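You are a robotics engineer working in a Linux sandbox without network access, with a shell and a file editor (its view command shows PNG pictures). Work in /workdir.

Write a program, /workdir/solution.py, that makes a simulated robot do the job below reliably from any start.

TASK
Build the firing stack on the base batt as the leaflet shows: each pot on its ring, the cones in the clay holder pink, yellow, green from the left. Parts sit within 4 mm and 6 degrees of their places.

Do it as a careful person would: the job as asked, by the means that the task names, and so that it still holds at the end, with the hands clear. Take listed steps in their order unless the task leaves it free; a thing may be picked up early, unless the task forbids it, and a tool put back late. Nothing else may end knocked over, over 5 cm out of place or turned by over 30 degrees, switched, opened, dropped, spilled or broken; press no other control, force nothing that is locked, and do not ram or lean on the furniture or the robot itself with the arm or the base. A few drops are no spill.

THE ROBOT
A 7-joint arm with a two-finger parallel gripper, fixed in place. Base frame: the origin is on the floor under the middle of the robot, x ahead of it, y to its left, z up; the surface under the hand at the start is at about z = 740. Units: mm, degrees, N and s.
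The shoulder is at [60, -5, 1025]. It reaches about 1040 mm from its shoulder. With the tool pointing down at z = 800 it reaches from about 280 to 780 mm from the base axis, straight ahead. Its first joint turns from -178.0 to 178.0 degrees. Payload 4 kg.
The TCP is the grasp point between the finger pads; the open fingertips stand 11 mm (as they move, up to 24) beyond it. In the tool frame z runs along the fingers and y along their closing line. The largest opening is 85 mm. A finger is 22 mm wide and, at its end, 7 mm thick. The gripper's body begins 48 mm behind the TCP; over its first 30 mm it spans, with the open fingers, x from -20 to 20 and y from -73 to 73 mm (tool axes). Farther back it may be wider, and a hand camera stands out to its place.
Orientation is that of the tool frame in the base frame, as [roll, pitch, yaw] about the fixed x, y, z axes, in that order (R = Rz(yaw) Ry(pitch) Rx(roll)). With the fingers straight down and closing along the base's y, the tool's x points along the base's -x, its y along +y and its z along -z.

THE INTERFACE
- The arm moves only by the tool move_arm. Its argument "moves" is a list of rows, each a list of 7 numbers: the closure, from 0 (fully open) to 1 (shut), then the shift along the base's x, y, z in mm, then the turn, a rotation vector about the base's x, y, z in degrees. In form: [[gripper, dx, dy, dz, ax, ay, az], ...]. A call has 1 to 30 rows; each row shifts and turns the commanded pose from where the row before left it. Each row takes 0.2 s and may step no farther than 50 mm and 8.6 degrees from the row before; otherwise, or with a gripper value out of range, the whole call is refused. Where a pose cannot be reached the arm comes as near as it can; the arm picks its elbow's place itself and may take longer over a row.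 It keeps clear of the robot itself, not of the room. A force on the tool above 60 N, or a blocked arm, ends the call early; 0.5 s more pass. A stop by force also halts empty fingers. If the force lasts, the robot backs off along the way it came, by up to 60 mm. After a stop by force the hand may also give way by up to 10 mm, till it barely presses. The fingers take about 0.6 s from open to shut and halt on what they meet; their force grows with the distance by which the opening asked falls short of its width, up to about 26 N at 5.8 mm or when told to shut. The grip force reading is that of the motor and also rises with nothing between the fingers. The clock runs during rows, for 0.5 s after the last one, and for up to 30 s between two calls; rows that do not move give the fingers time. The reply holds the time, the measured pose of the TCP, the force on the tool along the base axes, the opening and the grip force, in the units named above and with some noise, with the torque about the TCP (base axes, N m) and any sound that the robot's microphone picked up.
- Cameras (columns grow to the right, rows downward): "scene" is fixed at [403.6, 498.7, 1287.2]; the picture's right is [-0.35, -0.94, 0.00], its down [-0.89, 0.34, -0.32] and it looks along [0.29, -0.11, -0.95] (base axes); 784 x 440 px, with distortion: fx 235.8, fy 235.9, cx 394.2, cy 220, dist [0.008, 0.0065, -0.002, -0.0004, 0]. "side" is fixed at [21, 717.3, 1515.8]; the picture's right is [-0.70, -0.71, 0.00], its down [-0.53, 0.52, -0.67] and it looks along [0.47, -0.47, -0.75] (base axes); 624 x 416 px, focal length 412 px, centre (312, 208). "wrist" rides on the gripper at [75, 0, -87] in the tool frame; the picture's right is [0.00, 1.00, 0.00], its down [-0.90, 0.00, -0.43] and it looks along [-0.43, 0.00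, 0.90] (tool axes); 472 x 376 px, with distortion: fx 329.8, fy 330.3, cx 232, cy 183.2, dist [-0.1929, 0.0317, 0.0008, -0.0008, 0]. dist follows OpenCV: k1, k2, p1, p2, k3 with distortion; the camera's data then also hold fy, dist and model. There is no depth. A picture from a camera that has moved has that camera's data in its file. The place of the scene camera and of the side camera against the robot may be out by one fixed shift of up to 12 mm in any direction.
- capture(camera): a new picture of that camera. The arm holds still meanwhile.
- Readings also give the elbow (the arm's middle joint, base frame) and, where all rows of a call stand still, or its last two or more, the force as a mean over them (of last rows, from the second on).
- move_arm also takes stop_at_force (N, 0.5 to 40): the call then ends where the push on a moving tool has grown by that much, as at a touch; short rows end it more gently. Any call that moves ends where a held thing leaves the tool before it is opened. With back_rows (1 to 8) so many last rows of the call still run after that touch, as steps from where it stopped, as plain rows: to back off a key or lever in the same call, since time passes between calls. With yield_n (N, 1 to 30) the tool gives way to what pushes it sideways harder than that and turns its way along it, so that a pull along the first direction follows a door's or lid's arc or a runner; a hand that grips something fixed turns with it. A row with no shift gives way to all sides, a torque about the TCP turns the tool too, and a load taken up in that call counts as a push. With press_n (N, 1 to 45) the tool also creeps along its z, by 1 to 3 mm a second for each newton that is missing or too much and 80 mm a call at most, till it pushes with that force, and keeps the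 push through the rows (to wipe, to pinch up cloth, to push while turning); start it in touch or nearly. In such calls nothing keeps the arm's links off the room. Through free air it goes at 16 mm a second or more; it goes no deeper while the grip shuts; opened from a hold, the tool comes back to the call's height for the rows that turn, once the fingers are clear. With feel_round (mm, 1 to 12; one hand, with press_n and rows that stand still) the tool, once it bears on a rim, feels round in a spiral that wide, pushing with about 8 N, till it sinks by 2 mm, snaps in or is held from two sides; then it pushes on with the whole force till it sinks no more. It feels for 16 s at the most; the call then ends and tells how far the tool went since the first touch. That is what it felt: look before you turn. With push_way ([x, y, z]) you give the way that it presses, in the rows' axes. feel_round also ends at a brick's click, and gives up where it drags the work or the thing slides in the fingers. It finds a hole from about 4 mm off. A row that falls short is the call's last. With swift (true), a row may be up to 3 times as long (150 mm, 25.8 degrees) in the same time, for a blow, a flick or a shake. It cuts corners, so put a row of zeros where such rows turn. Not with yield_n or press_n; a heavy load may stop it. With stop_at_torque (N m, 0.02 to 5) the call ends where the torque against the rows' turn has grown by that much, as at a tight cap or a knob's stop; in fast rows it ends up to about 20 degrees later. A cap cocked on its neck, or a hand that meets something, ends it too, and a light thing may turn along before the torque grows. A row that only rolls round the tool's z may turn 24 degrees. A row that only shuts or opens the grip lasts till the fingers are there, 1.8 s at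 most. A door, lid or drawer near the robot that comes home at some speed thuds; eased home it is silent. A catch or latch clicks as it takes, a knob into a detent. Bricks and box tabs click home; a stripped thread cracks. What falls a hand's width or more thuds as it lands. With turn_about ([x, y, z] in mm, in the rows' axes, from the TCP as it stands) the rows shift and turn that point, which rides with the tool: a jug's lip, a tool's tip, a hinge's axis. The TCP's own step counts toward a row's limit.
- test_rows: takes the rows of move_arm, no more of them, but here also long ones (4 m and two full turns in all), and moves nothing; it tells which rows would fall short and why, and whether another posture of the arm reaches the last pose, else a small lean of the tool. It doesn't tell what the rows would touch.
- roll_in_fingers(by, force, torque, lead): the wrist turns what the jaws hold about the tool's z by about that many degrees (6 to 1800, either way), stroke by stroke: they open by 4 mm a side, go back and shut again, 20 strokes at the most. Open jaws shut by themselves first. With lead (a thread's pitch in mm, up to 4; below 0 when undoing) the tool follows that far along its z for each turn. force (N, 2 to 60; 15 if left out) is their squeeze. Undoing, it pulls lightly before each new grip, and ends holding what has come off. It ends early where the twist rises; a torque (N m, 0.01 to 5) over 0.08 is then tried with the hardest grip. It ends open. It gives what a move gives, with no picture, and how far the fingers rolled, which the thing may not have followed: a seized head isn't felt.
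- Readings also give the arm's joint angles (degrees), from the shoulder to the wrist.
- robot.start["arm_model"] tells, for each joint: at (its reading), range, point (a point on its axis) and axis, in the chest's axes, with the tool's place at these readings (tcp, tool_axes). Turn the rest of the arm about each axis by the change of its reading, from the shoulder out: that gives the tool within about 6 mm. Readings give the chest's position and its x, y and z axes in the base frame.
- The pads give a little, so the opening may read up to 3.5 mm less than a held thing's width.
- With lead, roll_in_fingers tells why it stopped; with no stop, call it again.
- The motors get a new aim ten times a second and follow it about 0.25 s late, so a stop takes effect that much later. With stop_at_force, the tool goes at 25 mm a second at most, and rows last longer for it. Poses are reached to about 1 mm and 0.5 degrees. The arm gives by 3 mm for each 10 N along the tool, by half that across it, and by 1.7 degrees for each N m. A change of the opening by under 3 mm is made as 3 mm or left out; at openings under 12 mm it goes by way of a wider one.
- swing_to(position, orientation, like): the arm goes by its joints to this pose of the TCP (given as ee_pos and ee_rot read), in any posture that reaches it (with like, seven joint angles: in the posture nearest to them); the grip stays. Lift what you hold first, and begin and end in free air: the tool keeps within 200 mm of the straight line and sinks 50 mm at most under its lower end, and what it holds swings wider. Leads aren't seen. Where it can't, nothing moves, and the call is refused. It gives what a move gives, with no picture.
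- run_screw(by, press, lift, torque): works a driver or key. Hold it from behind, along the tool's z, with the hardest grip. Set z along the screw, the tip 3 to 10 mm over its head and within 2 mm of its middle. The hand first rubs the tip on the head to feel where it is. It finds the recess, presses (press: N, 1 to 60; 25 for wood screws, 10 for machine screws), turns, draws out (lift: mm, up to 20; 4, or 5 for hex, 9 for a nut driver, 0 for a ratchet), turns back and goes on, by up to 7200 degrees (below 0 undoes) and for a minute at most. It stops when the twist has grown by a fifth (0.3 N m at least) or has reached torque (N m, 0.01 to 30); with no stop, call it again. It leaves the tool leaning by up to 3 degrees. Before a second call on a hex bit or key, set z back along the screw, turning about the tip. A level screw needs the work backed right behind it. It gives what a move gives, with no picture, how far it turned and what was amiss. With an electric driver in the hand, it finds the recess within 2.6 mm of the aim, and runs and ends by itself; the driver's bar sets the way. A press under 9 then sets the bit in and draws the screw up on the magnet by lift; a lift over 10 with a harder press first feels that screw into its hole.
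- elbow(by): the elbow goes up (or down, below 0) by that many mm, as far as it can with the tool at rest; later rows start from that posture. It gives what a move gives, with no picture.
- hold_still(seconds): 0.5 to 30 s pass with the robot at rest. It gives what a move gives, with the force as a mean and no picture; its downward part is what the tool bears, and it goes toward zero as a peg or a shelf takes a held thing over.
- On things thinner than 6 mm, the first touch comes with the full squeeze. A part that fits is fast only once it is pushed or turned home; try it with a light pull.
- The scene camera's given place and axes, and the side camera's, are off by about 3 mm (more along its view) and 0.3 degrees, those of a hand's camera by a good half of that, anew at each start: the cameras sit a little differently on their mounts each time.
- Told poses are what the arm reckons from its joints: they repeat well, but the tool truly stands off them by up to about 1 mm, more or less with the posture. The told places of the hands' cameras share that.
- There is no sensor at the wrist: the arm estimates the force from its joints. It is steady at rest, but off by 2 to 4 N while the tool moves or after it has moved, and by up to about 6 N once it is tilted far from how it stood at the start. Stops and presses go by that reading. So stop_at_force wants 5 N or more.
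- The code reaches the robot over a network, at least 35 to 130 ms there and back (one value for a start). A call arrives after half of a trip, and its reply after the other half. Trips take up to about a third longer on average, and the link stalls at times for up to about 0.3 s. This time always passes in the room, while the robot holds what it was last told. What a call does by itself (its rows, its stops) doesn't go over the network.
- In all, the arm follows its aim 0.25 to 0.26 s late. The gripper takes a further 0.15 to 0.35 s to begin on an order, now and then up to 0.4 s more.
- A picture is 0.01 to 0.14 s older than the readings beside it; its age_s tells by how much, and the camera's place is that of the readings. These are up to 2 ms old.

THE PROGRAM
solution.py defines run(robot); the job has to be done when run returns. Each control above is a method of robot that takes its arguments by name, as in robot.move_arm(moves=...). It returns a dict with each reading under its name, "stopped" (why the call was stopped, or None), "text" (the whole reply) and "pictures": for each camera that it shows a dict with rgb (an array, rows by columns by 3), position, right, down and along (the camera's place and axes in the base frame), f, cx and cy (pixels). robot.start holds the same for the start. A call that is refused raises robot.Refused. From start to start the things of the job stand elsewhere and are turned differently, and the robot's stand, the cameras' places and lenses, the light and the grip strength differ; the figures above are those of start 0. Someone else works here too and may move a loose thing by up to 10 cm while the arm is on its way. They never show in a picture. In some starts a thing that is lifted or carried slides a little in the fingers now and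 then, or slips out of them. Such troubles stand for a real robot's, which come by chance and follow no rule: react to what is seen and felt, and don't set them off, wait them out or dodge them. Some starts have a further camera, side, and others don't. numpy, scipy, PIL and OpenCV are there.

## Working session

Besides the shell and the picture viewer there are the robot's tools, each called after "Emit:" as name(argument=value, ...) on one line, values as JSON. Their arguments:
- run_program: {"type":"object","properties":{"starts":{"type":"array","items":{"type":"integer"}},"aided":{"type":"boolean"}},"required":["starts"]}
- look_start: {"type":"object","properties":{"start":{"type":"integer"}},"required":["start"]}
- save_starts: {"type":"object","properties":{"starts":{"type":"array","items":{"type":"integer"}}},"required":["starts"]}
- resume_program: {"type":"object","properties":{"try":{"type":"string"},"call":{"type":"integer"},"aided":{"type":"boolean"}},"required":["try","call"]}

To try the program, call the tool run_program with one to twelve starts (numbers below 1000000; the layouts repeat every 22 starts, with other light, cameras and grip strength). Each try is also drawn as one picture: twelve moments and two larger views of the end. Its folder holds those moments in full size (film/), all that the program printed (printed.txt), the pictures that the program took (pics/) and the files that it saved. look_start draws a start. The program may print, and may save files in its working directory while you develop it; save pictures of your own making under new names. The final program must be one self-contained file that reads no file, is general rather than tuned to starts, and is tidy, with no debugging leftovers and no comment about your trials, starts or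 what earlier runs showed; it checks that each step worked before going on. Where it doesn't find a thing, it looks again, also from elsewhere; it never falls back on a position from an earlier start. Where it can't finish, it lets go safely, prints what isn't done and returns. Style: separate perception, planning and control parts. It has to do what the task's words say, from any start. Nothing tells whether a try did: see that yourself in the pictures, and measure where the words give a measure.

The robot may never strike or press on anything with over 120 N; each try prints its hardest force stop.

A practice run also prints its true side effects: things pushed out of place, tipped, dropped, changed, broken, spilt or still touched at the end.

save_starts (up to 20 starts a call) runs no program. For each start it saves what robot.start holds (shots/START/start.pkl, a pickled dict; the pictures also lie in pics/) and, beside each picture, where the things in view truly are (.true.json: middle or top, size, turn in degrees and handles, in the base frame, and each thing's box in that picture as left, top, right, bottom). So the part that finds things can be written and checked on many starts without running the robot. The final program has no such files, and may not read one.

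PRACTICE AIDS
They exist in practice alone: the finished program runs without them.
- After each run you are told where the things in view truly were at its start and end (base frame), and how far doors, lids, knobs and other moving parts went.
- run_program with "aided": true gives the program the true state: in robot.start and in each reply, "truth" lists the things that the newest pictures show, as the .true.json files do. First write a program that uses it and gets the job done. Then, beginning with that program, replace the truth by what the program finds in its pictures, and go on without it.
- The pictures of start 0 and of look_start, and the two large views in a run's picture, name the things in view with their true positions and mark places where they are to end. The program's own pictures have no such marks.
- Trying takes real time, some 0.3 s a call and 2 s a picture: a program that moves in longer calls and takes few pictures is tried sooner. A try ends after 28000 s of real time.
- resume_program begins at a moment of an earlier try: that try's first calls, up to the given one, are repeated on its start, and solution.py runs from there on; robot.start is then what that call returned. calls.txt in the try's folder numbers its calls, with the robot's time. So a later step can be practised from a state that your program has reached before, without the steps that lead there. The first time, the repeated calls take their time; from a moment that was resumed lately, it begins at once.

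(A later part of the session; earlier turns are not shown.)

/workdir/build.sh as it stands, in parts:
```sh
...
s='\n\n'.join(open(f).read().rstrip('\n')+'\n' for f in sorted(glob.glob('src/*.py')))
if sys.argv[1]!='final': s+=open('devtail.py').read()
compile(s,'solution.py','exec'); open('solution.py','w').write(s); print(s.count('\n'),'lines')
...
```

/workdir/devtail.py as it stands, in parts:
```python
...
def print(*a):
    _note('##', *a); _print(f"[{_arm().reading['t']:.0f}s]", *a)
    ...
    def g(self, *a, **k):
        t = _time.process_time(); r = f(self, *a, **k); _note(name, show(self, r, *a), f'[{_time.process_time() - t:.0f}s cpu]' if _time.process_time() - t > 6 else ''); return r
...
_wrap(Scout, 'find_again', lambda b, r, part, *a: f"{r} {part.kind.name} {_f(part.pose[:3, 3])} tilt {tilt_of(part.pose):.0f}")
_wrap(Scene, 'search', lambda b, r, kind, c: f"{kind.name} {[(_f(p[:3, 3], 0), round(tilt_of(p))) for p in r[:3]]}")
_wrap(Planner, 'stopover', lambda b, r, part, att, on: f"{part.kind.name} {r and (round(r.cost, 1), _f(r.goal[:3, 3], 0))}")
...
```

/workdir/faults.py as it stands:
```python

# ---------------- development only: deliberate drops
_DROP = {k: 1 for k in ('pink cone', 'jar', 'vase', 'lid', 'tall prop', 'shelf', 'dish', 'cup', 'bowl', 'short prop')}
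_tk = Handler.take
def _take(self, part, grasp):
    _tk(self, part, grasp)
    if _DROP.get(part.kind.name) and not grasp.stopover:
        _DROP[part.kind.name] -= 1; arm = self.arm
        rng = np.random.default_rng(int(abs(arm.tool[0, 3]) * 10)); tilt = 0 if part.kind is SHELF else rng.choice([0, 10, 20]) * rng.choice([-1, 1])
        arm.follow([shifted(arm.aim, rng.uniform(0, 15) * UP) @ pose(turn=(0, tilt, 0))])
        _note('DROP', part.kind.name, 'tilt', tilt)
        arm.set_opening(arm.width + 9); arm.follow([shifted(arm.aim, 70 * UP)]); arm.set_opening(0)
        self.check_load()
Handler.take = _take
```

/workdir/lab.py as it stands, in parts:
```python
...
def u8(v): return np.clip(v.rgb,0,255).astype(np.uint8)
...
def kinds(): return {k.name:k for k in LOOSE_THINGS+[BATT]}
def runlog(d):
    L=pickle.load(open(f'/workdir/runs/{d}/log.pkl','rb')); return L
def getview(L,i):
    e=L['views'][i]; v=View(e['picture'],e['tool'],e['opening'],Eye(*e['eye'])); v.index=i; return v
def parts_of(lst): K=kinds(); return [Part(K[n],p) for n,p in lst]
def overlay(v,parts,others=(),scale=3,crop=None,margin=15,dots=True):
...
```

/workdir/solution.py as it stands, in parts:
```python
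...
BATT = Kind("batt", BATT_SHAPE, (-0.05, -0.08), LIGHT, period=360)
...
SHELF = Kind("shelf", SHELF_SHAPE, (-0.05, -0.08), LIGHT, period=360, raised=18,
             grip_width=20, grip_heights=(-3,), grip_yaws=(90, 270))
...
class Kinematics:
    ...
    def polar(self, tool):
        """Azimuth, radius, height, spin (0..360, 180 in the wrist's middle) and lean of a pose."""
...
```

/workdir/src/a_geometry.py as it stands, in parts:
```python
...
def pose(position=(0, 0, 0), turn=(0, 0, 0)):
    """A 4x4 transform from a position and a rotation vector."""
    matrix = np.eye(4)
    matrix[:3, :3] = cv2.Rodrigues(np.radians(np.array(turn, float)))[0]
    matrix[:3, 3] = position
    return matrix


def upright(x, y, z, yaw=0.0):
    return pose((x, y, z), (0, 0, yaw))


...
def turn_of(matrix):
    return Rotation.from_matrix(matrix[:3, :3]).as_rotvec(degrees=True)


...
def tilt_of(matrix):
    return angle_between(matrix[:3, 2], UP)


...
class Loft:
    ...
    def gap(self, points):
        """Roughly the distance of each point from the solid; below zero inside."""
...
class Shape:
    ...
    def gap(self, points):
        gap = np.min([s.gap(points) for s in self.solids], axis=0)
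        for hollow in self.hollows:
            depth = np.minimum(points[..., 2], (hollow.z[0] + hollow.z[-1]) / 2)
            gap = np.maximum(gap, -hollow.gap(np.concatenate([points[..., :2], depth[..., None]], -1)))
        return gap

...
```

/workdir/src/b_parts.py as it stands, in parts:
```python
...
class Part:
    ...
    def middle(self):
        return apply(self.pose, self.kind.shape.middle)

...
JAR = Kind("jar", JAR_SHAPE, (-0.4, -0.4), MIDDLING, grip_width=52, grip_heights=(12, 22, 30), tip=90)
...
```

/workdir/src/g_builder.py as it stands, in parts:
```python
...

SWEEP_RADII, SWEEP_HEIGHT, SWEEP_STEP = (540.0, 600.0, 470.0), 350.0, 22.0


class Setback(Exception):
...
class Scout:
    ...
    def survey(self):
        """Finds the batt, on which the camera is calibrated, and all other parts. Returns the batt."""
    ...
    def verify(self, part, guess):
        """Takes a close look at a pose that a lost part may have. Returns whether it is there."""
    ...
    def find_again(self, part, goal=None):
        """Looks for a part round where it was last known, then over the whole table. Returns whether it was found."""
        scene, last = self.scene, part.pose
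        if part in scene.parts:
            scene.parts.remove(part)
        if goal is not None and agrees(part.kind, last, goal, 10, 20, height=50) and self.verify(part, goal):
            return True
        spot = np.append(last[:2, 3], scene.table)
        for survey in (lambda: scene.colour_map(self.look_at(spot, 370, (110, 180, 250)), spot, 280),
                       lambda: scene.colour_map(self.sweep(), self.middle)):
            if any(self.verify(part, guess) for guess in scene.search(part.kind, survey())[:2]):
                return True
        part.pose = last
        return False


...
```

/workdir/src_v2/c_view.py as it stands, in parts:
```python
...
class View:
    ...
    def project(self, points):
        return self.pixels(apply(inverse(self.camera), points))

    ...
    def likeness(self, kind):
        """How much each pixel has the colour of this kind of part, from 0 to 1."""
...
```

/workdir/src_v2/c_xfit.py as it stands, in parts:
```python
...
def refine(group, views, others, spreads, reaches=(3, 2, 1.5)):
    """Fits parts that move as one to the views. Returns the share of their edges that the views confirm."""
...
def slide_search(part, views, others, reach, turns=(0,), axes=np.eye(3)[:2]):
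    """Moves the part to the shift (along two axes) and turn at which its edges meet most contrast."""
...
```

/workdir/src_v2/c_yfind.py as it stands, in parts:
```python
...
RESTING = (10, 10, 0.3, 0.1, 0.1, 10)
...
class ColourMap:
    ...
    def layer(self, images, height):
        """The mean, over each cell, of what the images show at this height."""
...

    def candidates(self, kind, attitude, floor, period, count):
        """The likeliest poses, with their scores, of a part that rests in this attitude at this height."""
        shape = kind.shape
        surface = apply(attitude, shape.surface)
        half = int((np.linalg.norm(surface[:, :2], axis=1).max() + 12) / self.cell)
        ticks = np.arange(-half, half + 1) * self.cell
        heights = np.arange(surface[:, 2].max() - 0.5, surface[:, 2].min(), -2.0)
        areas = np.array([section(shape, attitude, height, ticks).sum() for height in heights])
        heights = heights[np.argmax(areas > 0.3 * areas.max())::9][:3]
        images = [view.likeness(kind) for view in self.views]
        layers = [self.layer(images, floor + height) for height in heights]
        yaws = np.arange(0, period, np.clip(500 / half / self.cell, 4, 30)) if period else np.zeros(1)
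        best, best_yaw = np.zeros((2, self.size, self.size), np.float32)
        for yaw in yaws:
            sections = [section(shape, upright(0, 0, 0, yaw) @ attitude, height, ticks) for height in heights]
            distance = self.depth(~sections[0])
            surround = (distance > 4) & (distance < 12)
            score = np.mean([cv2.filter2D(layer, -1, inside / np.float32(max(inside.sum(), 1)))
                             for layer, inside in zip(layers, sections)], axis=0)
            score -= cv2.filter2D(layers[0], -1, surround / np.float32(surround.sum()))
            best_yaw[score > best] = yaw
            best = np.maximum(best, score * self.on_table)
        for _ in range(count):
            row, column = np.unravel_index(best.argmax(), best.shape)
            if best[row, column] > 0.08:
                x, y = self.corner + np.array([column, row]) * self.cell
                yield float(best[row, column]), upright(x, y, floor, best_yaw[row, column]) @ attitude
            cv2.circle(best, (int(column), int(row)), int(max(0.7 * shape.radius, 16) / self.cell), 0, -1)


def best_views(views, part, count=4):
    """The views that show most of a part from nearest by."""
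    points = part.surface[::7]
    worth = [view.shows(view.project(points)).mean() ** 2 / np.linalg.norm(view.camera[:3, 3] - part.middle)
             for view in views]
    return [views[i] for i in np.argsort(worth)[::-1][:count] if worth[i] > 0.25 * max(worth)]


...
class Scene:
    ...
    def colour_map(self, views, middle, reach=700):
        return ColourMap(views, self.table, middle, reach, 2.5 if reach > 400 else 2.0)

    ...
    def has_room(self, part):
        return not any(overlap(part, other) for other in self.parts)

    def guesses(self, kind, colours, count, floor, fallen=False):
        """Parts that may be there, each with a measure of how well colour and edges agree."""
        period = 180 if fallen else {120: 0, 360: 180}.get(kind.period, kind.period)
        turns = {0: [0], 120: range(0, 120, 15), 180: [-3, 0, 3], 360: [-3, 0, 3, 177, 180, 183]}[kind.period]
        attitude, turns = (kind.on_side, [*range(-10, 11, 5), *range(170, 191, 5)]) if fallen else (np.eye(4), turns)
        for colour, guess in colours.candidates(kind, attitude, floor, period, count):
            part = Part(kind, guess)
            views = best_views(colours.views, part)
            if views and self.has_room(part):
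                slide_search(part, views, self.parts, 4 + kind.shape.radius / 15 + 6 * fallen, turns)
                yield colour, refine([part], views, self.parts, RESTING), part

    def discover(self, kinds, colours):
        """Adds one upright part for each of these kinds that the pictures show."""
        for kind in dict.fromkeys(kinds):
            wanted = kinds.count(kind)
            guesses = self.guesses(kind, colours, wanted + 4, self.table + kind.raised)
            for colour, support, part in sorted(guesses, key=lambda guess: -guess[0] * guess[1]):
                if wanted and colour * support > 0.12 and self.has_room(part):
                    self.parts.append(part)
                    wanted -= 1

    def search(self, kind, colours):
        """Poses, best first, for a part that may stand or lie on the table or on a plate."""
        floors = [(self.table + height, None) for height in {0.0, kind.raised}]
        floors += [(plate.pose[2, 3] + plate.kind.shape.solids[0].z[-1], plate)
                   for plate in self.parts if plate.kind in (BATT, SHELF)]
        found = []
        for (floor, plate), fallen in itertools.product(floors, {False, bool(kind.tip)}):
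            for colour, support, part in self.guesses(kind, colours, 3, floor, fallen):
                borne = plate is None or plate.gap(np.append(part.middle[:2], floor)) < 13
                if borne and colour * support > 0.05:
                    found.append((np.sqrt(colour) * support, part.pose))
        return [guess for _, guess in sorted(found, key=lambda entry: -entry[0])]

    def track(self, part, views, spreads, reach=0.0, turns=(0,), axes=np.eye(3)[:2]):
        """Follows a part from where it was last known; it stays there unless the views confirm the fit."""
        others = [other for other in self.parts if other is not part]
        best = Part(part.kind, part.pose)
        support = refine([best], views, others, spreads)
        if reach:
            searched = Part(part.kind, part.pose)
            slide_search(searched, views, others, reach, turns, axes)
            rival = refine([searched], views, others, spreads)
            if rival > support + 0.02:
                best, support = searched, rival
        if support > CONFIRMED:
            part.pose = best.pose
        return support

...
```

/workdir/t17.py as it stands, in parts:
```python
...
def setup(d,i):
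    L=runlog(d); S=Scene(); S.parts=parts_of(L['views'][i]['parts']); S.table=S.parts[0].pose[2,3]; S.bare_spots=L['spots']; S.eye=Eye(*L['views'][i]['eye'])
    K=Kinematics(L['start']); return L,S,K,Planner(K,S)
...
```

```bash
cd /workdir; for s in 50 23; do echo == $s; grep "##\|DROP\|search\|find_again\|stopover\|set_aside (\|STOPOVER\|stack LOST" runs/019_start$s/notes.txt | awk -v s=$s '(s==23 && $1<800) || ($1>525 && $1<900)' | cut -c1-170; done; grep "stack" runs/019_start23/notes.txt | awk '$1>500 && $1<800' | cut -c1-100
```

```text
== 50
 532.6 v130 DROP tall prop tilt -10
 539.1 v130 ## left tall prop: the tall prop slipped out of the fingers
 558.2 v135 search tall prop [('(669 110 740)', 0), ('(428 -106 753)', 90)] 
 566.1 v137 find_again True tall prop (669.5 109.8 740.1) tilt 0 
 647.6 v160 ## right tall prop: out of place
 667.1 v166   stack LOST s0.15 d (0.0 0.0 0.0) (0.0 -0.0 -0.3)
 667.1 v166 ## right tall prop: the stack is not where it was
 677.0 v168 set_aside (421 -217 760) tilt 16 
 686.0 v170   stack LOST s0.19 d (0.0 -0.0 0.0) (0.0 -0.0 -0.5)
 694.5 v173 search batt [('(238 -490 767)', 0)] 
 739.3 v187 search batt [('(322 -471 767)', 0), ('(774 -80 767)', 0)] [7s cpu]
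 761.8 v191 find_again False batt (519.1 -210.6 739.8) tilt 58 [12s cpu]
 769.8 v193   stack LOST s0.18 d (0.0 0.0 0.0) (-0.0 -0.0 -1.1)
 778.4 v196 search batt [('(239 -490 767)', 0)] 
 824.5 v210 search batt [('(779 -79 767)', 0), ('(320 -469 767)', 0)] [7s cpu]
 846.8 v214 find_again False batt (519.1 -210.6 739.8) tilt 74 [11s cpu]
 846.8 v214 ## back tall prop: out of place
 846.8 v214 ## left tall prop: out of place
 846.8 v214 ## lid: out of place
 846.8 v214 ## vase: out of place
 846.8 v214 ## jar: out of place
 846.8 v214 ## holder: out of place
 846.8 v214 stopover pink cone None [38s cpu]
 846.8 v214 ## holder: no grasp suits the pink cone
 885.1 v216   stack LOST s0.12 d (0.0 0.0 -0.0) (-0.0 0.0 -2.4)
 893.6 v219 search batt [('(341 -493 767)', 0)] 
== 23
  90.0 v22  DROP pink cone tilt -10
  96.9 v22  ## pink cone: the pink cone slipped out of the fingers
 113.8 v27  search pink cone [('(105 -937 740)', 0), ('(241 -679 740)', 0)] 
 166.5 v43  search pink cone [('(273 -685 747)', 94), ('(245 -685 747)', 94), ('(262 -677 740)', 0)] [6s cpu]
 179.4 v45  find_again True pink cone (270.7 -679.3 762.2) tilt 108 [10s cpu]
 179.4 v45  stopover pink cone None [8s cpu]
 179.4 v45  stopover pink cone (np.float64(6.7), '(296 -529 762)') 
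 198.6 v48  take pink cone w 58.1 cost 6.7 lean 90 polar (-75 706 800 174) q (-95 71 -42 43 24 68 -9) STOPOVER 
 212.0 v50  set_aside (296 -529 762) tilt 94 
 212.0 v50  stopover pink cone (np.float64(5.6), '(-172 -532 740)') 
 224.5 v53  take pink cone w 13.3 cost 5.6 lean 75 polar (-62 610 800 231) q (-67 70 -39 43 47 92 29) STOPOVER 
 237.4 v55  set_aside (-172 -532 740) tilt 0 
 328.6 v79  DROP jar tilt -10
 335.5 v79  ## jar: the jar slipped out of the fingers
 354.6 v84  search jar [('(452 -357 740)', 0)] 
 364.5 v86  find_again True jar (452.5 -357.0 740.7) tilt 0 
 401.6 v96  DROP vase tilt -20
 408.8 v96  ## vase: the vase slipped out of the fingers
 427.0 v101 search vase [('(-47 -471 741)', 0), ('(-46 -446 765)', 90), ('(-69 -463 765)', 90)] 
 437.7 v103 find_again True vase (-47.2 -470.8 741.2) tilt 0 
 474.9 v113 DROP lid tilt -20
 480.2 v113 ## lid: the lid slipped out of the fingers
 500.6 v118 search lid [('(590 -434 740)', 0)] 
 507.5 v120 find_again True lid (589.8 -434.7 740.9) tilt 0 
 544.6 v130 DROP tall prop tilt 20
 551.2 v130 ## left tall prop: the tall prop slipped out of the fingers
 570.2 v135 search tall prop [('(437 -458 754)', 90), ('(421 -457 740)', 0)] 
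 615.1 v149 search tall prop [('(245 -370 740)', 0)] [6s cpu]
 628.2 v151 find_again True tall prop (244.4 -370.4 740.7) tilt 0 [9s cpu]
 721.6 v177 DROP shelf tilt 0
 728.3 v177 ## lower shelf: the shelf slipped out of the fingers
 737.0 v179 ## green cone: out of place
 737.0 v179 ## pink cone: out of place
 761.5 v184 ## right tall prop: out of place
 761.5 v184 ## green cone: out of place
 761.5 v184 ## pink cone: out of place
 795.4 v192   stack LOST s0.17 d (0.0 0.0 0.0) (-0.0 0.0 0.4)
 795.4 v192 ## right tall prop: the stack is not where it was
 805.0 v194 set_aside (157 -436 758) tilt 3 
 815.3 v196   stack LOST s0.17 d (0.0 -0.0 0.0) (0.0 -0.0 0.7)
 824.0 v199 search batt [('(-10 -643 740)', 0)] 
 868.8 v213 search batt [('(-7 -644 740)', 0), ('(500 -607 767)', 0)] 
 889.8 v217 find_again False batt (228.0 -507.3 740.3) tilt 10 [8s cpu]
 897.4 v219   stack LOST s0.12 d (0.0 0.0 -0.0) (-0.0 -0.0 1.5)
 522.9 v124   stack ok s0.67 d (-0.2 0.7 0.7) (-0.0 -0.0 -0.1)
 524.7 v125   stack ok s0.63 d (0.2 -0.1 0.4) (-0.0 0.0 -0.0)
 528.0 v126   stack ok s0.63 d (0.1 -0.2 0.1) (-0.0 0.0 0.0)
 531.1 v127   stack ok s0.73 d (0.0 0.2 -0.3) (0.0 0.0 0.0)
 561.1 v132   stack ok s0.75 d (0.1 -0.8 -1.0) (0.0 0.0 0.0)
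 641.6 v155   stack ok s0.66 d (-0.7 0.3 1.0) (-0.1 -0.0 0.2)
 643.5 v156   stack ok s0.62 d (-0.0 0.2 -0.1) (0.0 0.0 0.1)
 646.8 v157   stack ok s0.60 d (-0.1 -0.1 0.1) (0.0 0.0 -0.1)
 649.9 v158   stack ok s0.71 d (0.3 -0.4 -0.0) (0.0 -0.0 -0.1)
 665.8 v162   stack ok s0.68 d (0.8 0.4 -0.2) (-0.0 -0.0 -0.1)
 667.9 v163   stack ok s0.68 d (-0.2 0.2 0.1) (-0.0 -0.0 -0.1)
 671.0 v164   stack ok s0.65 d (0.2 -0.1 -0.0) (0.0 0.0 0.1)
 674.0 v165   stack ok s0.72 d (0.1 -0.4 0.0) (0.0 0.0 0.0)
 689.8 v169   stack ok s0.69 d (-0.3 0.5 0.2) (0.0 -0.0 0.0)
 692.0 v170   stack ok s0.67 d (-0.0 0.1 0.1) (0.0 -0.0 -0.1)
 695.3 v171   stack ok s0.66 d (0.0 0.3 -0.1) (0.0 -0.0 -0.0)
 698.6 v172   stack ok s0.75 d (0.0 -0.5 -0.0) (-0.0 0.0 0.1)
 708.3 v174   stack ok s0.67 d (-0.3 -0.4 -0.9) (-0.0 -0.0 -0.1)
 737.0 v179   stack ok s0.66 d (-0.2 0.0 0.1) (-0.0 0.0 0.0)
 761.5 v184   stack ok s0.57 d (0.2 0.1 0.7) (0.0 -0.0 -0.2)
 793.4 v191   stack ok s0.29 d (0.0 0.0 -0.1) (-0.0 -0.0 0.2)
 795.4 v192   stack LOST s0.17 d (0.0 0.0 0.0) (-0.0 0.0 0.4)
 795.4 v192 ## right tall prop: the stack is not where it was
```

```bash
cd /workdir; cat > t21.py <<'PY'
from t17 import *
L,S,K,P=setup('019_start50',70)
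V=[getview(L,i) for i in (68,69,70)]
spot=np.array([620,63,S.table]); C=S.colour_map(V,spot,280)
im=np.hstack([u8(v) for v in V]); 
m=np.hstack([cv2.resize(x,(430,430),interpolation=cv2.INTER_NEAREST) for x in ((C.bare>0).astype(np.uint8)*255,C.on_table.astype(np.uint8)*255,(C.layer([v.likeness(JAR) for v in V],S.table+41)*255).astype(np.uint8))])
m=cv2.cvtColor(cv2.resize(m,(im.shape[1],560)),cv2.COLOR_GRAY2RGB)
cv2.imwrite('v/a.png',cv2.resize(np.vstack([im,m])[...,::-1],None,fx=.7,fy=.7))
print([(round(c,2),round(s,2),p.pose[:3,3]) for c,s,p in S.guesses(JAR,C,3,S.table)])
PY
python3 t21.py
```

```text
[(0.41, 0.08, array([716.4 , 310.36, 739.25]))]
```

View /workdir/v/a.png

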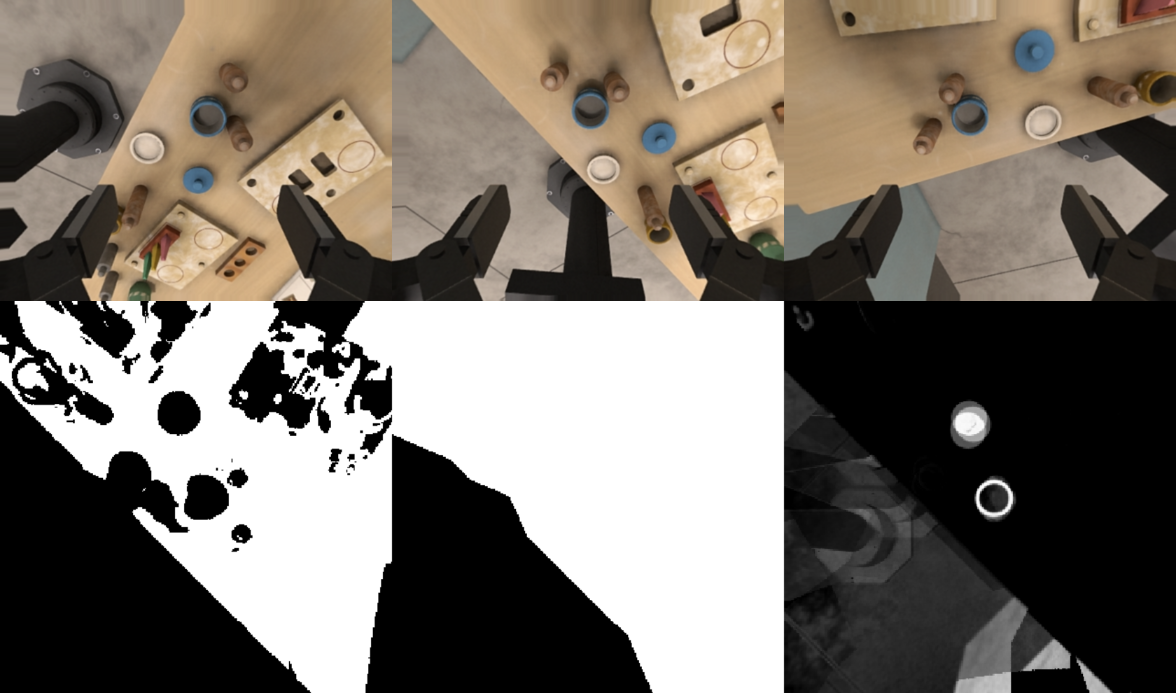

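```bash
cd /workdir; python3 - <<'PY'
p='src/c_yfind.py'; s=open(p).read()
s=s.replace('''    def candidates(self, kind, attitude, floor, period, count):''','''    def candidates(self, kind, attitude, floor, period):''')
s=s.replace('''        for _ in range(count):
            row, column = np.unravel_index(best.argmax(), best.shape)
            if best[row, column] > 0.08:
                x, y = self.corner + np.array([column, row]) * self.cell
                yield float(best[row, column]), upright(x, y, floor, best_yaw[row, column]) @ attitude
''','''        while best.max() > 0.08:
            row, column = np.unravel_index(best.argmax(), best.shape)
            x, y = self.corner + np.array([column, row]) * self.cell
            yield float(best[row, column]), upright(x, y, floor, best_yaw[row, column]) @ attitude
''')
a=s.index('    def guesses('); b=s.index('    def discover(')
s=s[:a]+'''    def guesses(self, kind, colours, count, floor, fallen=False, plate=None):
        """Parts that may stand or lie at this height, each with a measure of how well colour and edges agree."""
        period = 180 if fallen else {120: 0, 360: 180}.get(kind.period, kind.period)
        turns = {0: [0], 120: range(0, 120, 15), 180: [-3, 0, 3], 360: [-3, 0, 3, 177, 180, 183]}[kind.period]
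        attitude, turns = (kind.on_side, [*range(-10, 11, 5), *range(170, 191, 5)]) if fallen else (np.eye(4), turns)
        found = []
        for colour, guess in colours.candidates(kind, attitude, floor, period):
            part = Part(kind, guess)
            borne = plate is None or plate.gap(np.append(part.middle[:2], floor)) < 13
            views = best_views(colours.views, part) if borne and self.has_room(part) else []
            if views:
                slide_search(part, views, self.parts, 4 + kind.shape.radius / 15 + 6 * fallen, turns)
                found.append((colour, refine([part], views, self.parts, RESTING), part))
            if len(found) == count:
                break
        return found

'''+s[b:]
s=s.replace('''            for colour, support, part in self.guesses(kind, colours, 3, floor, fallen):
                borne = plate is None or plate.gap(np.append(part.middle[:2], floor)) < 13
                if borne and colour * support > 0.05:
                    found.append((np.sqrt(colour) * support, part.pose))
''','''            guesses = self.guesses(kind, colours, 2 if plate else 7, floor, fallen, plate)
            found += [(np.sqrt(colour) * support, part.pose) for colour, support, part in guesses if colour * support > 0.05]
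''')
open(p,'w').write(s)
PY
cat > t21.py <<'PY'
from t17 import *
K_=kinds()
for d,i,kind,spot in [('019_start50',70,'jar',(620,63)),('019_start23',27,'pink cone',(283,-668)),('019_start23',135,'tall prop',(229,-354)),('019_start50',135,'tall prop',(681,113)),('019_start50',29,'pink cone',(584,-383)),('019_start23',101,'vase',(-52,-490))]:
    L,S,K,P=setup(d,i); V=[getview(L,j) for j in (i-2,i-1,i)]
    for p in S.parts: p.pose=pose(p.pose[:3,3],turn_of(p.pose))
    t=time.time(); C=S.colour_map(V,np.array([*spot,S.table]),280); r=S.search(K_[kind],C)
    print(d,kind,[(g[:3,3].round(),round(tilt_of(g))) for g in r[:4]],round(time.time()-t,1))
    if i==27: cv2.imwrite('v/a.png',np.hstack([u8(v) for v in V]+[u8(getview(L,45))])[...,::-1])
PY
python3 t21.py
```

```text
019_start50 jar [(array([639.,  63., 740.]), 0), (array([710., 295., 765.]), 90), (array([635.,  83., 765.]), 90)] 2.7
019_start23 pink cone [(array([ 104., -967.,  746.]), 94), (array([ 273., -681.,  746.]), 94), (array([ 108., -930.,  739.]), 0), (array([ 104., -936.,  739.]), 0)] 2.2
019_start23 tall prop [(array([ 244., -370.,  739.]), 0), (array([ 442., -458.,  753.]), 90), (array([ 468., -460.,  739.]), 0), (array([ 420., -456.,  739.]), 0)] 2.6
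019_start50 tall prop [(array([669., 110., 740.]), 0), (array([ 427., -107.,  753.]), 90), (array([405., -60., 753.]), 90), (array([424., -84., 753.]), 90)] 2.3
019_start50 pink cone [(array([ 567., -388.,  746.]), 94), (array([ 567., -388.,  746.]), 94), (array([ 573., -387.,  746.]), 94), (array([ 544., -394.,  746.]), 94)] 2.6
019_start23 vase [(array([ -47., -470.,  740.]), 0), (array([ -69., -463.,  764.]), 90), (array([ -61., -491.,  764.]), 90), (array([ -46., -500.,  764.]), 90)] 4.0
```

View /workdir/v/a.png

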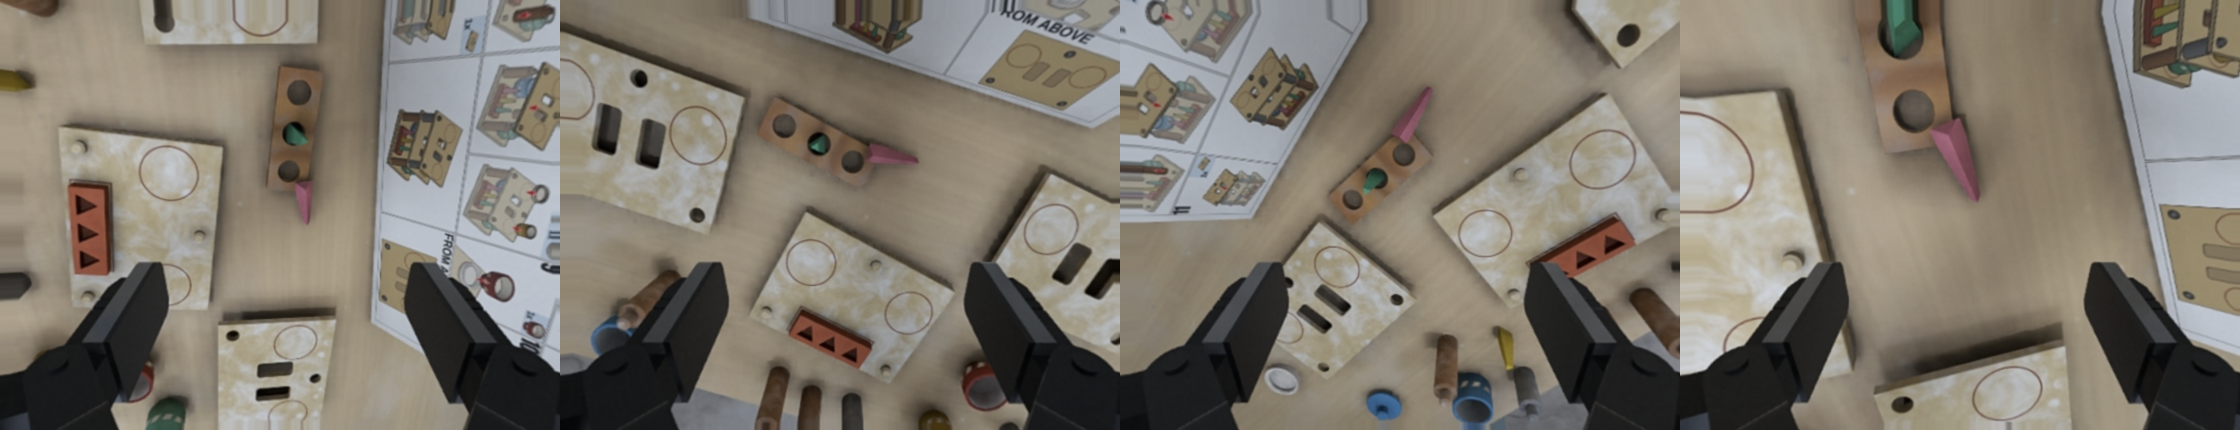

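```bash
cd /workdir; python3 - <<'PY'
p='src/c_yfind.py'; s=open(p).read()
a=s.index('    def search('); b=s.index('    def track(')
s=s[:a]+'''    def search(self, kind, colours, spot):
        """Poses, best first, for a part that was lost at this spot and may stand or lie on the table or a plate."""
        floors = [(self.table + height, None) for height in {0.0, kind.raised}]
        floors += [(plate.pose[2, 3] + plate.kind.shape.solids[0].z[-1], plate)
                   for plate in self.parts if plate.kind in (BATT, SHELF)]
        found = []
        for (floor, plate), fallen in itertools.product(floors, {False, bool(kind.tip)}):
            for colour, support, part in self.guesses(kind, colours, 2 if plate else 7, floor, fallen, plate):
                if colour * support > 0.05:
                    nearness = 1 / (1 + np.linalg.norm(part.middle - spot) / 400)
                    found.append((np.sqrt(colour) * support * nearness, part.pose))
        return [guess for _, guess in sorted(found, key=lambda entry: -entry[0])]

'''+s[b:]
open(p,'w').write(s)
p='src/g_builder.py'; s=open(p).read()
s=s.replace('''            if any(self.verify(part, guess) for guess in scene.search(part.kind, survey())[:2]):
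''','''            guesses = [guess for guess in scene.search(part.kind, survey(), spot) if self.kinematics.polar(guess)[1] < REACH]
            if any(self.verify(part, guess) for guess in guesses[:3]):
''').replace("SWEEP_RADII, SWEEP_HEIGHT, SWEEP_STEP = (540.0, 600.0, 470.0), 350.0, 22.0\n","SWEEP_RADII, SWEEP_HEIGHT, SWEEP_STEP = (540.0, 600.0, 470.0), 350.0, 22.0\nREACH = 900.0  # from the shoulder\n")
open(p,'w').write(s)
p='devtail.py'; s=open(p).read()
s=s.replace("lambda b, r, kind, c: f","lambda b, r, kind, c, spot: f")
open(p,'w').write(s)
PY
./build.sh; sed -i "s/^_DROP = .*/_DROP = {k: 1 for k in ('yellow cone', 'vase', 'tall prop', 'shelf', 'dish', 'cup', 'bowl', 'short prop')}/" faults.py; cat faults.py >> solution.py
cat > ev4.sh <<'SH'
#!/bin/bash
for d in /workdir/runs/$1_*; do echo == $d; grep "##\|DROP\|search\|find_again\|stopover\|set_aside (\|STOPOVER\|stack LOST\|seat False" $d/notes.txt | cut -c1-${2:-150}; done
SH
chmod +x ev4.sh
```

```text
1765 lines
```

Emit:
run_program(starts=[50,37,27], aided=true)

```text
start 50: the program ran to its end; ended at 646 s after 316 calls; force stops 0; side effects: none; picture: runs/020_start50/film.png
truly, at the start (base frame, mm): base batt middle [520.0, -210.0, 752.0], turned -141.0 degrees; tall kiln prop middle [487.0, -55.0, 787.0], turned 41.0 degrees; tall kiln prop middle [676.0, 35.0, 787.0], turned -109.0 degrees; tall kiln prop middle [681.0, 113.0, 787.0], turned -78.0 degrees; short kiln prop middle [378.0, -179.0, 773.0], turned 180.0 degrees; short kiln prop middle [347.0, -261.0, 773.0], turned 60.0 degrees; short kiln prop middle [207.0, -304.0, 773.0], turned 158.0 degrees; slotted shelf middle [787.0, -73.0, 762.0], turned -148.0 degrees; slotted shelf middle [323.0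, -471.0, 762.0], turned -137.0 degrees; cone holder middle [502.0, -414.0, 747.0], turned -131.0 degrees; firing cone middle [584.0, -383.0, 769.0], turned -71.0 degrees; firing cone middle [724.0, -319.0, 769.0], turned 50.0 degrees; firing cone middle [639.0, -400.0, 769.0], turned -170.0 degrees; salt jar middle [616.0, 63.0, 761.0], turned -135.0 degrees; salt jar lid middle [597.0, -53.0, 753.0], turned -135.0 degrees; bud vase middle [397.0, -315.0, 773.0], turned -135.0 degrees
truly, at the end (base frame, mm): base batt middle [520.0, -210.0, 752.0], turned -141.0 degrees; tall kiln prop middle [487.0, -55.0, 787.0], turned 41.0 degrees; tall kiln prop middle [676.0, 35.0, 787.0], turned -109.0 degrees; tall kiln prop middle [681.0, 113.0, 787.0], turned -78.0 degrees; short kiln prop middle [378.0, -179.0, 773.0], turned 180.0 degrees; short kiln prop middle [347.0, -261.0, 773.0], turned 60.0 degrees; short kiln prop middle [207.0, -304.0, 773.0], turned 158.0 degrees; slotted shelf middle [787.0, -73.0, 762.0], turned -148.0 degrees; slotted shelf middle [323.0, -471.0, 762.0], turned -137.0 degrees; cone holder middle [490.0, -172.0, 763.0], turned -141.0 degrees; firing cone middle [512.0, -148.0, 790.0], turned -21.0 degrees; firing cone middle [488.0, -167.0, 790.0], turned -21.0 degrees; firing cone middle [467.0, -190.0, 790.0], turned -141.0 degrees; salt jar middle [620.0, -9.0, 766.0], turned -177.0 degrees; salt jar lid middle [596.0, -58.0, 753.0], turned -139.0 degrees; bud vase middle [397.0, -315.0, 773.0], turned -135.0 degrees
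[124s] yellow cone: the yellow cone slipped out of the fingers
[133s] pink cone: out of place
[304s] jar: the jar slipped out of the fingers
[395s] jar: the jar was not found
[443s] jar: the jar has moved
[453s] jar: no grasp suits the jar
[500s] jar: no grasp suits the jar
[563s] jar: the fingers missed the jar
[636s] jar: the fingers missed the jar
[646s] Not done: jar, vase, lid, left tall prop, right tall prop, back tall prop, lower shelf, dish, cup, bowl, left short prop, right short prop, back short prop, top shelf.

start 37: the program ran to its end; ended at 1133 s after 665 calls; force stops 0; side effects: none; picture: runs/020_start37/film.png
truly, at the start (base frame, mm): base batt middle [561.0, -95.0, 752.0], turned -137.0 degrees; tall kiln prop middle [674.0, -251.0, 787.0], turned 72.0 degrees; tall kiln prop middle [426.0, 16.0, 787.0], turned -128.0 degrees; tall kiln prop middle [793.0, 340.0, 787.0], turned -84.0 degrees; short kiln prop middle [359.0, -434.0, 773.0], turned 30.0 degrees; short kiln prop middle [469.0, -12.0, 773.0], turned -125.0 degrees; short kiln prop middle [433.0, -157.0, 773.0], turned -38.0 degrees; slotted shelf middle [801.0, 55.0, 762.0], turned -135.0 degrees; slotted shelf middle [467.0, -332.0, 762.0], turned -135.0 degrees; cone holder middle [601.0, -222.0, 747.0], turned -134.0 degrees; firing cone middle [663.0, -304.0, 769.0], turned -73.0 degrees; firing cone middle [732.0, -186.0, 769.0], turned 12.0 degrees; firing cone middle [813.0, -84.0, 769.0], turned -27.0 degrees; salt jar middle [879.0, 188.0, 761.0], turned 118.0 degrees; salt jar lid middle [708.0, 186.0, 753.0], turned 111.0 degrees; bud vase middle [268.0, -360.0, 773.0], turned -20.0 degrees
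truly, at the end (base frame, mm): base batt middle [561.0, -95.0, 752.0], turned -137.0 degrees; tall kiln prop middle [462.0, -109.0, 803.0], turned 85.0 degrees; tall kiln prop middle [601.0, -138.0, 803.0], turned -146.0 degrees; tall kiln prop middle [582.0, 3.0, 803.0], turned -118.0 degrees; short kiln prop middle [583.0, 3.0, 875.0], turned 86.0 degrees; short kiln prop middle [462.0, -109.0, 875.0], turned -156.0 degrees; short kiln prop middle [601.0, -137.0, 875.0], turned -25.0 degrees; slotted shelf middle [562.0, -95.0, 838.0], turned -137.0 degrees; slotted shelf middle [562.0, -95.0, 896.0], turned -137.0 degrees; cone holder middle [528.0, -59.0, 763.0], turned -137.0 degrees; firing cone middle [549.0, -34.0, 790.0], turned -17.0 degrees; firing cone middle [528.0, -58.0, 790.0], turned -137.0 degrees; firing cone middle [502.0, -78.0, 790.0], turned 103.0 degrees; salt jar middle [626.0, -67.0, 777.0], turned 56.0 degrees; salt jar lid middle [626.0, -67.0, 804.0], turned 94.0 degrees; bud vase middle [529.0, -158.0, 789.0], turned -53.0 degrees
[136s] yellow cone: the yellow cone slipped out of the fingers
[348s] vase: the vase slipped out of the fingers
[494s] left tall prop: the tall prop slipped out of the fingers
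[522s] left tall prop: no grasp suits the tall prop
[691s] lower shelf: the shelf slipped out of the fingers
[772s] dish: the dish slipped out of the fingers
[841s] cup: the cup slipped out of the fingers
[911s] bowl: the bowl slipped out of the fingers
[984s] left short prop: the short prop slipped out of the fingers
[1133s] The stack is built.

start 27: the program ran to its end; ended at 471 s after 169 calls; force stops 0; side effects: none; picture: runs/020_start27/film.png
truly, at the start (base frame, mm): base batt middle [286.0, -527.0, 752.0], turned -178.0 degrees; tall kiln prop middle [370.0, -748.0, 787.0], turned 138.0 degrees; tall kiln prop middle [270.0, -409.0, 787.0], turned 151.0 degrees; tall kiln prop middle [601.0, -463.0, 787.0], turned -137.0 degrees; short kiln prop middle [197.0, -408.0, 773.0], turned -93.0 degrees; short kiln prop middle [-14.0, -346.0, 773.0], turned -167.0 degrees; short kiln prop middle [38.0, -408.0, 773.0], turned -107.0 degrees; slotted shelf middle [603.0, -615.0, 762.0], turned -158.0 degrees; slotted shelf middle [41.0, -622.0, 762.0], turned 179.0 degrees; cone holder middle [209.0, -696.0, 747.0], turned -148.0 degrees; firing cone middle [315.0, -648.0, 769.0], turned 180.0 degrees; firing cone middle [446.0, -720.0, 769.0], turned -112.0 degrees; firing cone middle [355.0, -648.0, 769.0], turned 180.0 degrees; salt jar middle [731.0, -378.0, 761.0], turned -94.0 degrees; salt jar lid middle [675.0, -453.0, 753.0], turned -174.0 degrees; bud vase middle [132.0, -424.0, 773.0], turned -26.0 degrees
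truly, at the end (base frame, mm): base batt middle [286.0, -527.0, 752.0], turned -178.0 degrees; tall kiln prop middle [370.0, -748.0, 787.0], turned 138.0 degrees; tall kiln prop middle [270.0, -409.0, 787.0], turned 151.0 degrees; tall kiln prop middle [601.0, -463.0, 787.0], turned -137.0 degrees; short kiln prop middle [197.0, -408.0, 773.0], turned -93.0 degrees; short kiln prop middle [-14.0, -346.0, 773.0], turned -167.0 degrees; short kiln prop middle [38.0, -408.0, 773.0], turned -107.0 degrees; slotted shelf middle [603.0, -615.0, 762.0], turned -158.0 degrees; slotted shelf middle [41.0, -622.0, 762.0], turned 179.0 degrees; cone holder middle [284.0, -479.0, 763.0], turned -178.0 degrees; firing cone middle [313.0, -478.0, 790.0], turned -178.0 degrees; firing cone middle [451.0, -764.0, 743.0], turned -156.0 degrees; firing cone middle [355.0, -648.0, 769.0], turned 180.0 degrees; salt jar middle [731.0, -378.0, 761.0], turned -94.0 degrees; salt jar lid middle [675.0, -453.0, 753.0], turned -174.0 degrees; bud vase middle [132.0, -424.0, 773.0], turned -26.0 degrees
[130s] yellow cone: the yellow cone slipped out of the fingers
[157s] yellow cone: no grasp suits the yellow cone
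[213s] yellow cone: no grasp suits the yellow cone
[269s] yellow cone: no grasp suits the yellow cone
[324s] yellow cone: no grasp suits the yellow cone
[379s] yellow cone: no grasp suits the yellow cone
[434s] yellow cone: no grasp suits the yellow cone
[471s] Not done: yellow cone, green cone, jar, vase, lid, left tall prop, right tall prop, back tall prop, lower shelf, dish, cup, bowl, left short prop, right short prop, back short prop, top shelf.
```

```bash
cd /workdir; awk '$1>100 && $1<150' runs/020_start50/notes.txt | cut -c1-170; echo ...; awk '$1>290' runs/020_start50/notes.txt | grep -v "is_amiss\|stack ok" | cut -c1-170; grep "##\|search\|find_again\|stopover" runs/020_start37/notes.txt | awk '$1>490 && $1<700'| cut -c1-170; grep "search\|find_again\|stopover" runs/020_start27/notes.txt | head -5
```

```text
 103.2 v26    move STOP stopped in row 13: the force on the tool changed left (-0.4 0.4 -6.2) F (-0.4 -0.9 1.2) w 16.0 
 103.2 v27    track sight pink cone ok s0.63 d (-0.1 -0.6 0.1) (-0.6 0.1 -0.2)
 103.2 v27    stack ok s0.83 d (-0.1 -0.2 0.3) (-0.0 -0.0 -0.0)
 103.2 v27    track locate cone holder ok s0.65 d (-0.1 -0.0 -0.0) (-0.0 0.0 -0.1)
 103.2 v27  seat True 
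 106.2 v28    stack ok s0.89 d (-0.2 0.1 -0.1) (0.0 0.0 -0.1)
 106.2 v28    track locate cone holder ok s0.89 d (0.0 0.1 0.0) (-0.0 -0.0 0.0)
 106.2 v28    track build pink cone ok s0.71 d (-0.4 -1.0 -0.2) (-0.4 0.1 -0.5)
 106.2 v28  build pink cone (-1.9 0.3 -0.0)(0.5 1.0 -0.2) 
 109.8 v29    track approach yellow cone ok s0.66 d (-1.2 0.3 0.0) (0.0 -0.0 0.0)
 113.8 v30    track take yellow cone ok s0.76 d (-0.5 -0.2 0.1) (-0.0 -0.0 0.3)
 115.6 v31    track take yellow cone ok s0.70 d (0.3 0.3 0.0) (0.1 -0.3 1.5)
 117.3 v31  take yellow cone w 15.7 cost 1.7 lean 12 polar (-26 737 817 226) q (-42 74 -55 36 46 74 34) 
 119.1 v31    move STOP None left (1.7 -0.3 0.7) F (0.4 1.0 0.6) w 15.7  q (-26 83 -49 1 48 95 45)
 119.1 v31  DROP yellow cone tilt -20
 121.3 v31    move STOP None left (1.1 -1.2 46.8) F (1.0 0.7 0.2) w 25.3  q (-26 81 -49 1 48 97 45)
 124.5 v31    move STOP None left (0.3 -0.7 41.8) F (-0.2 -0.4 -1.0) w 0.0  q (-26 79 -49 1 48 98 45)
 124.5 v31  ## yellow cone: the yellow cone slipped out of the fingers
 133.1 v33    stack ok s0.73 d (-0.1 0.5 -0.8) (-0.0 0.0 -0.1)
 133.1 v33    track is_amiss pink cone ok s0.67 d (-0.7 0.5 1.3) (0.8 0.5 6.1)
 133.1 v33  is_amiss True pink cone (-1.3 0.7 1.3)(0.8 0.2 6.5) 
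 133.1 v33  ## pink cone: out of place
 133.1 v33    track is_amiss cone holder ok s0.75 d (0.0 0.0 0.0) (0.1 -0.3 -0.1)
 133.1 v33  is_amiss False holder (0.4 0.2 0.5)(0.5 0.0 0.1) 
 133.1 v33  inspect open 17 
 136.2 v34    track approach pink cone ok s0.68 d (0.4 0.4 -0.0) (0.0 -0.0 -3.4)
 136.2 v34  build pink cone (-0.9 0.3 1.1)(1.1 0.2 3.2) 
 146.3 v37  search yellow cone [('(706 -326 746)', 94), ('(706 -326 746)', 94), ('(671 -341 746)', 94)] 
...
 292.6 v64    track approach jar ok s0.89 d (-0.5 -0.5 0.2) (0.0 -0.0 -0.0)
 296.6 v65    track take jar ok s0.71 d (0.0 0.1 0.3) (-0.0 -0.0 -0.0)
 298.5 v66    track take jar ok s0.70 d (-0.1 -0.4 0.1) (-0.2 -0.0 -0.0)
 300.2 v66  take jar w 50.6 cost 0.0 lean 0 polar (6 560 802 174) q (-12 53 -35 79 33 57 -30) 
 301.9 v66    move STOP stopped in row 6: the held thing left the tool;  left (-32.0 -203.1 -45.3) F (-0.1 0.3 -0.9) w 31.7 
 304.5 v66  ## jar: the jar slipped out of the fingers
 314.0 v68  inspect open 14 
 323.0 v71  search jar [('(642 -2 766)', 90), ('(639 -7 766)', 90), ('(619 -4 740)', 0)] 
 331.6 v73    track verify jar LOST s0.31 d (0.0 0.0 0.0) (-0.0 -0.0 -0.0)
 331.6 v73    track verify jar LOST s0.27 d (0.0 0.0 0.0) (-0.0 -0.0 -0.0)
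 337.2 v75    track verify jar LOST s0.28 d (0.0 0.0 0.0) (0.0 0.0 -0.0)
 337.2 v75    track verify jar LOST s0.26 d (0.0 0.0 0.0) (0.0 0.0 -0.0)
 342.8 v77    track verify jar LOST s0.20 d (0.0 0.0 0.0) (-0.0 0.0 -0.0)
 342.8 v77    track verify jar LOST s0.20 d (0.0 0.0 0.0) (-0.0 0.0 -0.0)
 378.3 v89  search jar [('(637 -9 766)', 90), ('(618 -6 740)', 0), ('(1085 164 766)', 90)] 
 389.8 v91    track verify jar LOST s0.27 d (0.0 0.0 0.0) (-0.0 -0.0 0.0)
 389.8 v91    track verify jar LOST s0.22 d (0.0 0.0 0.0) (-0.0 -0.0 0.0)
 395.4 v93    track verify jar LOST s0.23 d (0.0 0.0 0.0) (0.0 -0.0 -0.0)
 395.4 v93    track verify jar LOST s0.25 d (0.0 0.0 0.0) (0.0 -0.0 -0.0)
 395.4 v93  find_again False jar (618.9 15.3 829.1) tilt 0 [9s cpu]
 395.4 v93  ## jar: the jar was not found
 402.8 v95  inspect open 14 
 412.3 v98  search jar [('(638 -5 766)', 90), ('(640 -2 766)', 90), ('(624 -26 766)', 90)] 
 421.3 v100   track verify jar LOST s0.30 d (0.0 0.0 0.0) (0.0 -0.0 -0.0)
 421.3 v100   track verify jar LOST s0.28 d (0.0 0.0 0.0) (0.0 -0.0 -0.0)
 426.9 v102   track verify jar ok s0.33 d (0.7 -0.5 -0.0) (0.0 -0.0 -2.5)
 426.9 v102   track verify jar ok s0.37 d (0.6 -0.8 2.2) (0.3 -1.6 -2.3)
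 426.9 v102 find_again True jar (640.5 -2.4 765.8) tilt 90 
 426.9 v102 stopover jar None 
 426.9 v102 stopover jar (np.float64(6.5), '(616 -435 766)') 
 435.9 v103   track approach jar ok s0.40 d (0.4 -1.3 -0.1) (-0.0 0.0 -3.6)
 439.9 v104   track take jar LOST s0.20 d (0.0 0.0 0.0) (0.0 0.0 -0.0)
 442.7 v104 ## jar: the jar has moved
 452.8 v106 inspect open 14 
 452.8 v106 stopover jar None 
 452.8 v106 stopover jar None [20s cpu]
 452.8 v106 ## jar: no grasp suits the jar
 481.3 v108 inspect open 14 
 490.7 v111 search jar [('(642 -8 766)', 90), ('(642 -7 766)', 90), ('(644 -5 766)', 90)] 
 499.5 v113   track verify jar LOST s0.32 d (0.0 0.0 0.0) (-0.0 0.0 -0.0)
 499.5 v113   track verify jar ok s0.33 d (0.8 -0.8 1.7) (-0.0 -0.3 -1.8)
 499.5 v113 find_again True jar (641.9 -8.4 765.8) tilt 90 
 499.5 v113 stopover jar None 
 499.5 v113 stopover jar None [18s cpu]
 499.5 v113 ## jar: no grasp suits the jar
 527.3 v115 inspect open 14 
 536.4 v118 search jar [('(643 -6 766)', 90), ('(644 -5 766)', 90), ('(642 -8 766)', 90)] 
 545.1 v120   track verify jar LOST s0.30 d (0.0 0.0 0.0) (-0.0 0.0 0.0)
 545.1 v120   track verify jar ok s0.43 d (0.5 -0.5 3.9) (0.3 -3.9 0.5)
 545.1 v120 find_again True jar (643.6 -6.0 769.7) tilt 94 
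 545.1 v120 stopover jar None 
 545.1 v120 stopover jar (np.float64(7.1), '(616 -435 766)') 
 553.5 v121   track approach jar ok s0.40 d (0.7 -1.6 0.0) (0.0 -0.0 -4.2)
 557.5 v122   track take jar LOST s0.26 d (0.0 0.0 0.0) (-0.0 -0.0 0.0)
 562.8 v122 ## jar: the fingers missed the jar
 572.5 v124 inspect open 14 
 572.5 v124 stopover jar None 
 572.5 v124 stopover jar (np.float64(11.2), '(616 -435 766)') 
 581.5 v125   track approach jar LOST s0.28 d (0.0 0.0 0.0) (-0.0 -0.0 0.0)
 591.8 v128 search jar [('(643 -7 766)', 90), ('(643 -7 766)', 90), ('(643 -7 766)', 90)] 
 600.7 v130   track verify jar LOST s0.31 d (0.0 0.0 0.0) (-0.0 0.0 -0.0)
 600.7 v130   track verify jar ok s0.41 d (-0.2 -0.2 2.6) (0.3 -3.0 0.7)
 600.7 v130 find_again True jar (642.8 -7.4 768.4) tilt 93 
 600.7 v130 stopover jar None 
 600.7 v130 stopover jar (np.float64(15.1), '(130 -549 766)') [21s cpu]
 626.6 v131   track approach jar ok s0.38 d (0.4 -0.5 0.0) (-0.0 0.0 -2.3)
 630.6 v132   track take jar LOST s0.26 d (0.0 0.0 0.0) (-0.0 -0.0 0.0)
 635.7 v132 ## jar: the fingers missed the jar
 645.5 v134 inspect open 14 
 645.5 v134 ## Not done: jar, vase, lid, left tall prop, right tall prop, back tall prop, lower shelf, dish, cup, bowl, left short prop, right short prop, back short prop
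 493.6 v108 ## left tall prop: the tall prop slipped out of the fingers
 513.5 v113 search tall prop [('(743 261 753)', 90), ('(793 321 753)', 90), ('(744 262 753)', 90)] 
 521.9 v115 find_again True tall prop (743.0 261.9 753.4) tilt 90 
 521.9 v115 stopover tall prop None 
 521.9 v115 stopover tall prop None [19s cpu]
 521.9 v115 ## left tall prop: no grasp suits the tall prop
 560.9 v120 search tall prop [('(788 326 753)', 90), ('(748 260 753)', 90), ('(794 319 753)', 90)] 
 569.6 v122 find_again True tall prop (788.0 325.8 753.6) tilt 90 
 569.6 v122 stopover tall prop (np.float64(0.2), '(511 55 740)') 
 690.6 v153 ## lower shelf: the shelf slipped out of the fingers
 147.8 v38  search yellow cone [('(437 -741 747)', 94), ('(437 -742 747)', 94), ('(450 -760 746)', 94)] 
 157.4 v40  find_again True yellow cone (435.6 -739.9 746.8) tilt 94 
 157.4 v40  stopover yellow cone None [38s cpu]
 157.4 v40  stopover yellow cone None 
 203.5 v45  search yellow cone [('(436 -740 746)', 94), ('(465 -804 746)', 94), ('(457 -785 746)', 94)] 
```

```bash
cd /workdir; cat > t22.py <<'PY'
from t17 import *
L=runlog('020_start50'); ims=[]
print([t for t in L['views'][73]['truth'] if t['name']=='salt jar'])
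for i in (71,72,73,103):
    v=getview(L,i); j=[p for p in parts_of(L['views'][103]['parts']) if p.kind is JAR][0]
    c=v.project(j.middle[None])[0].astype(int); r=70 if i>71 else 45
    crop=(max(c[0]-r,0),max(c[1]-r,0),c[0]+r,c[1]+r)
    ims.append(np.vstack([cv2.resize(overlay(v,[j],crop=crop,dots=d),(380,380)) for d in (False,True)]))
cv2.imwrite('v/a.png',np.hstack(ims)[...,::-1])
PY
python3 t22.py
```

```text
[{'name': 'salt jar', 'centre': [618.0, -5.0, 766.0], 'size': [52.0, 52.0, 42.0], 'yaw': -179.0, 'tilt': 90, 'foot_top_z': [729.0, 803.0]}]
```

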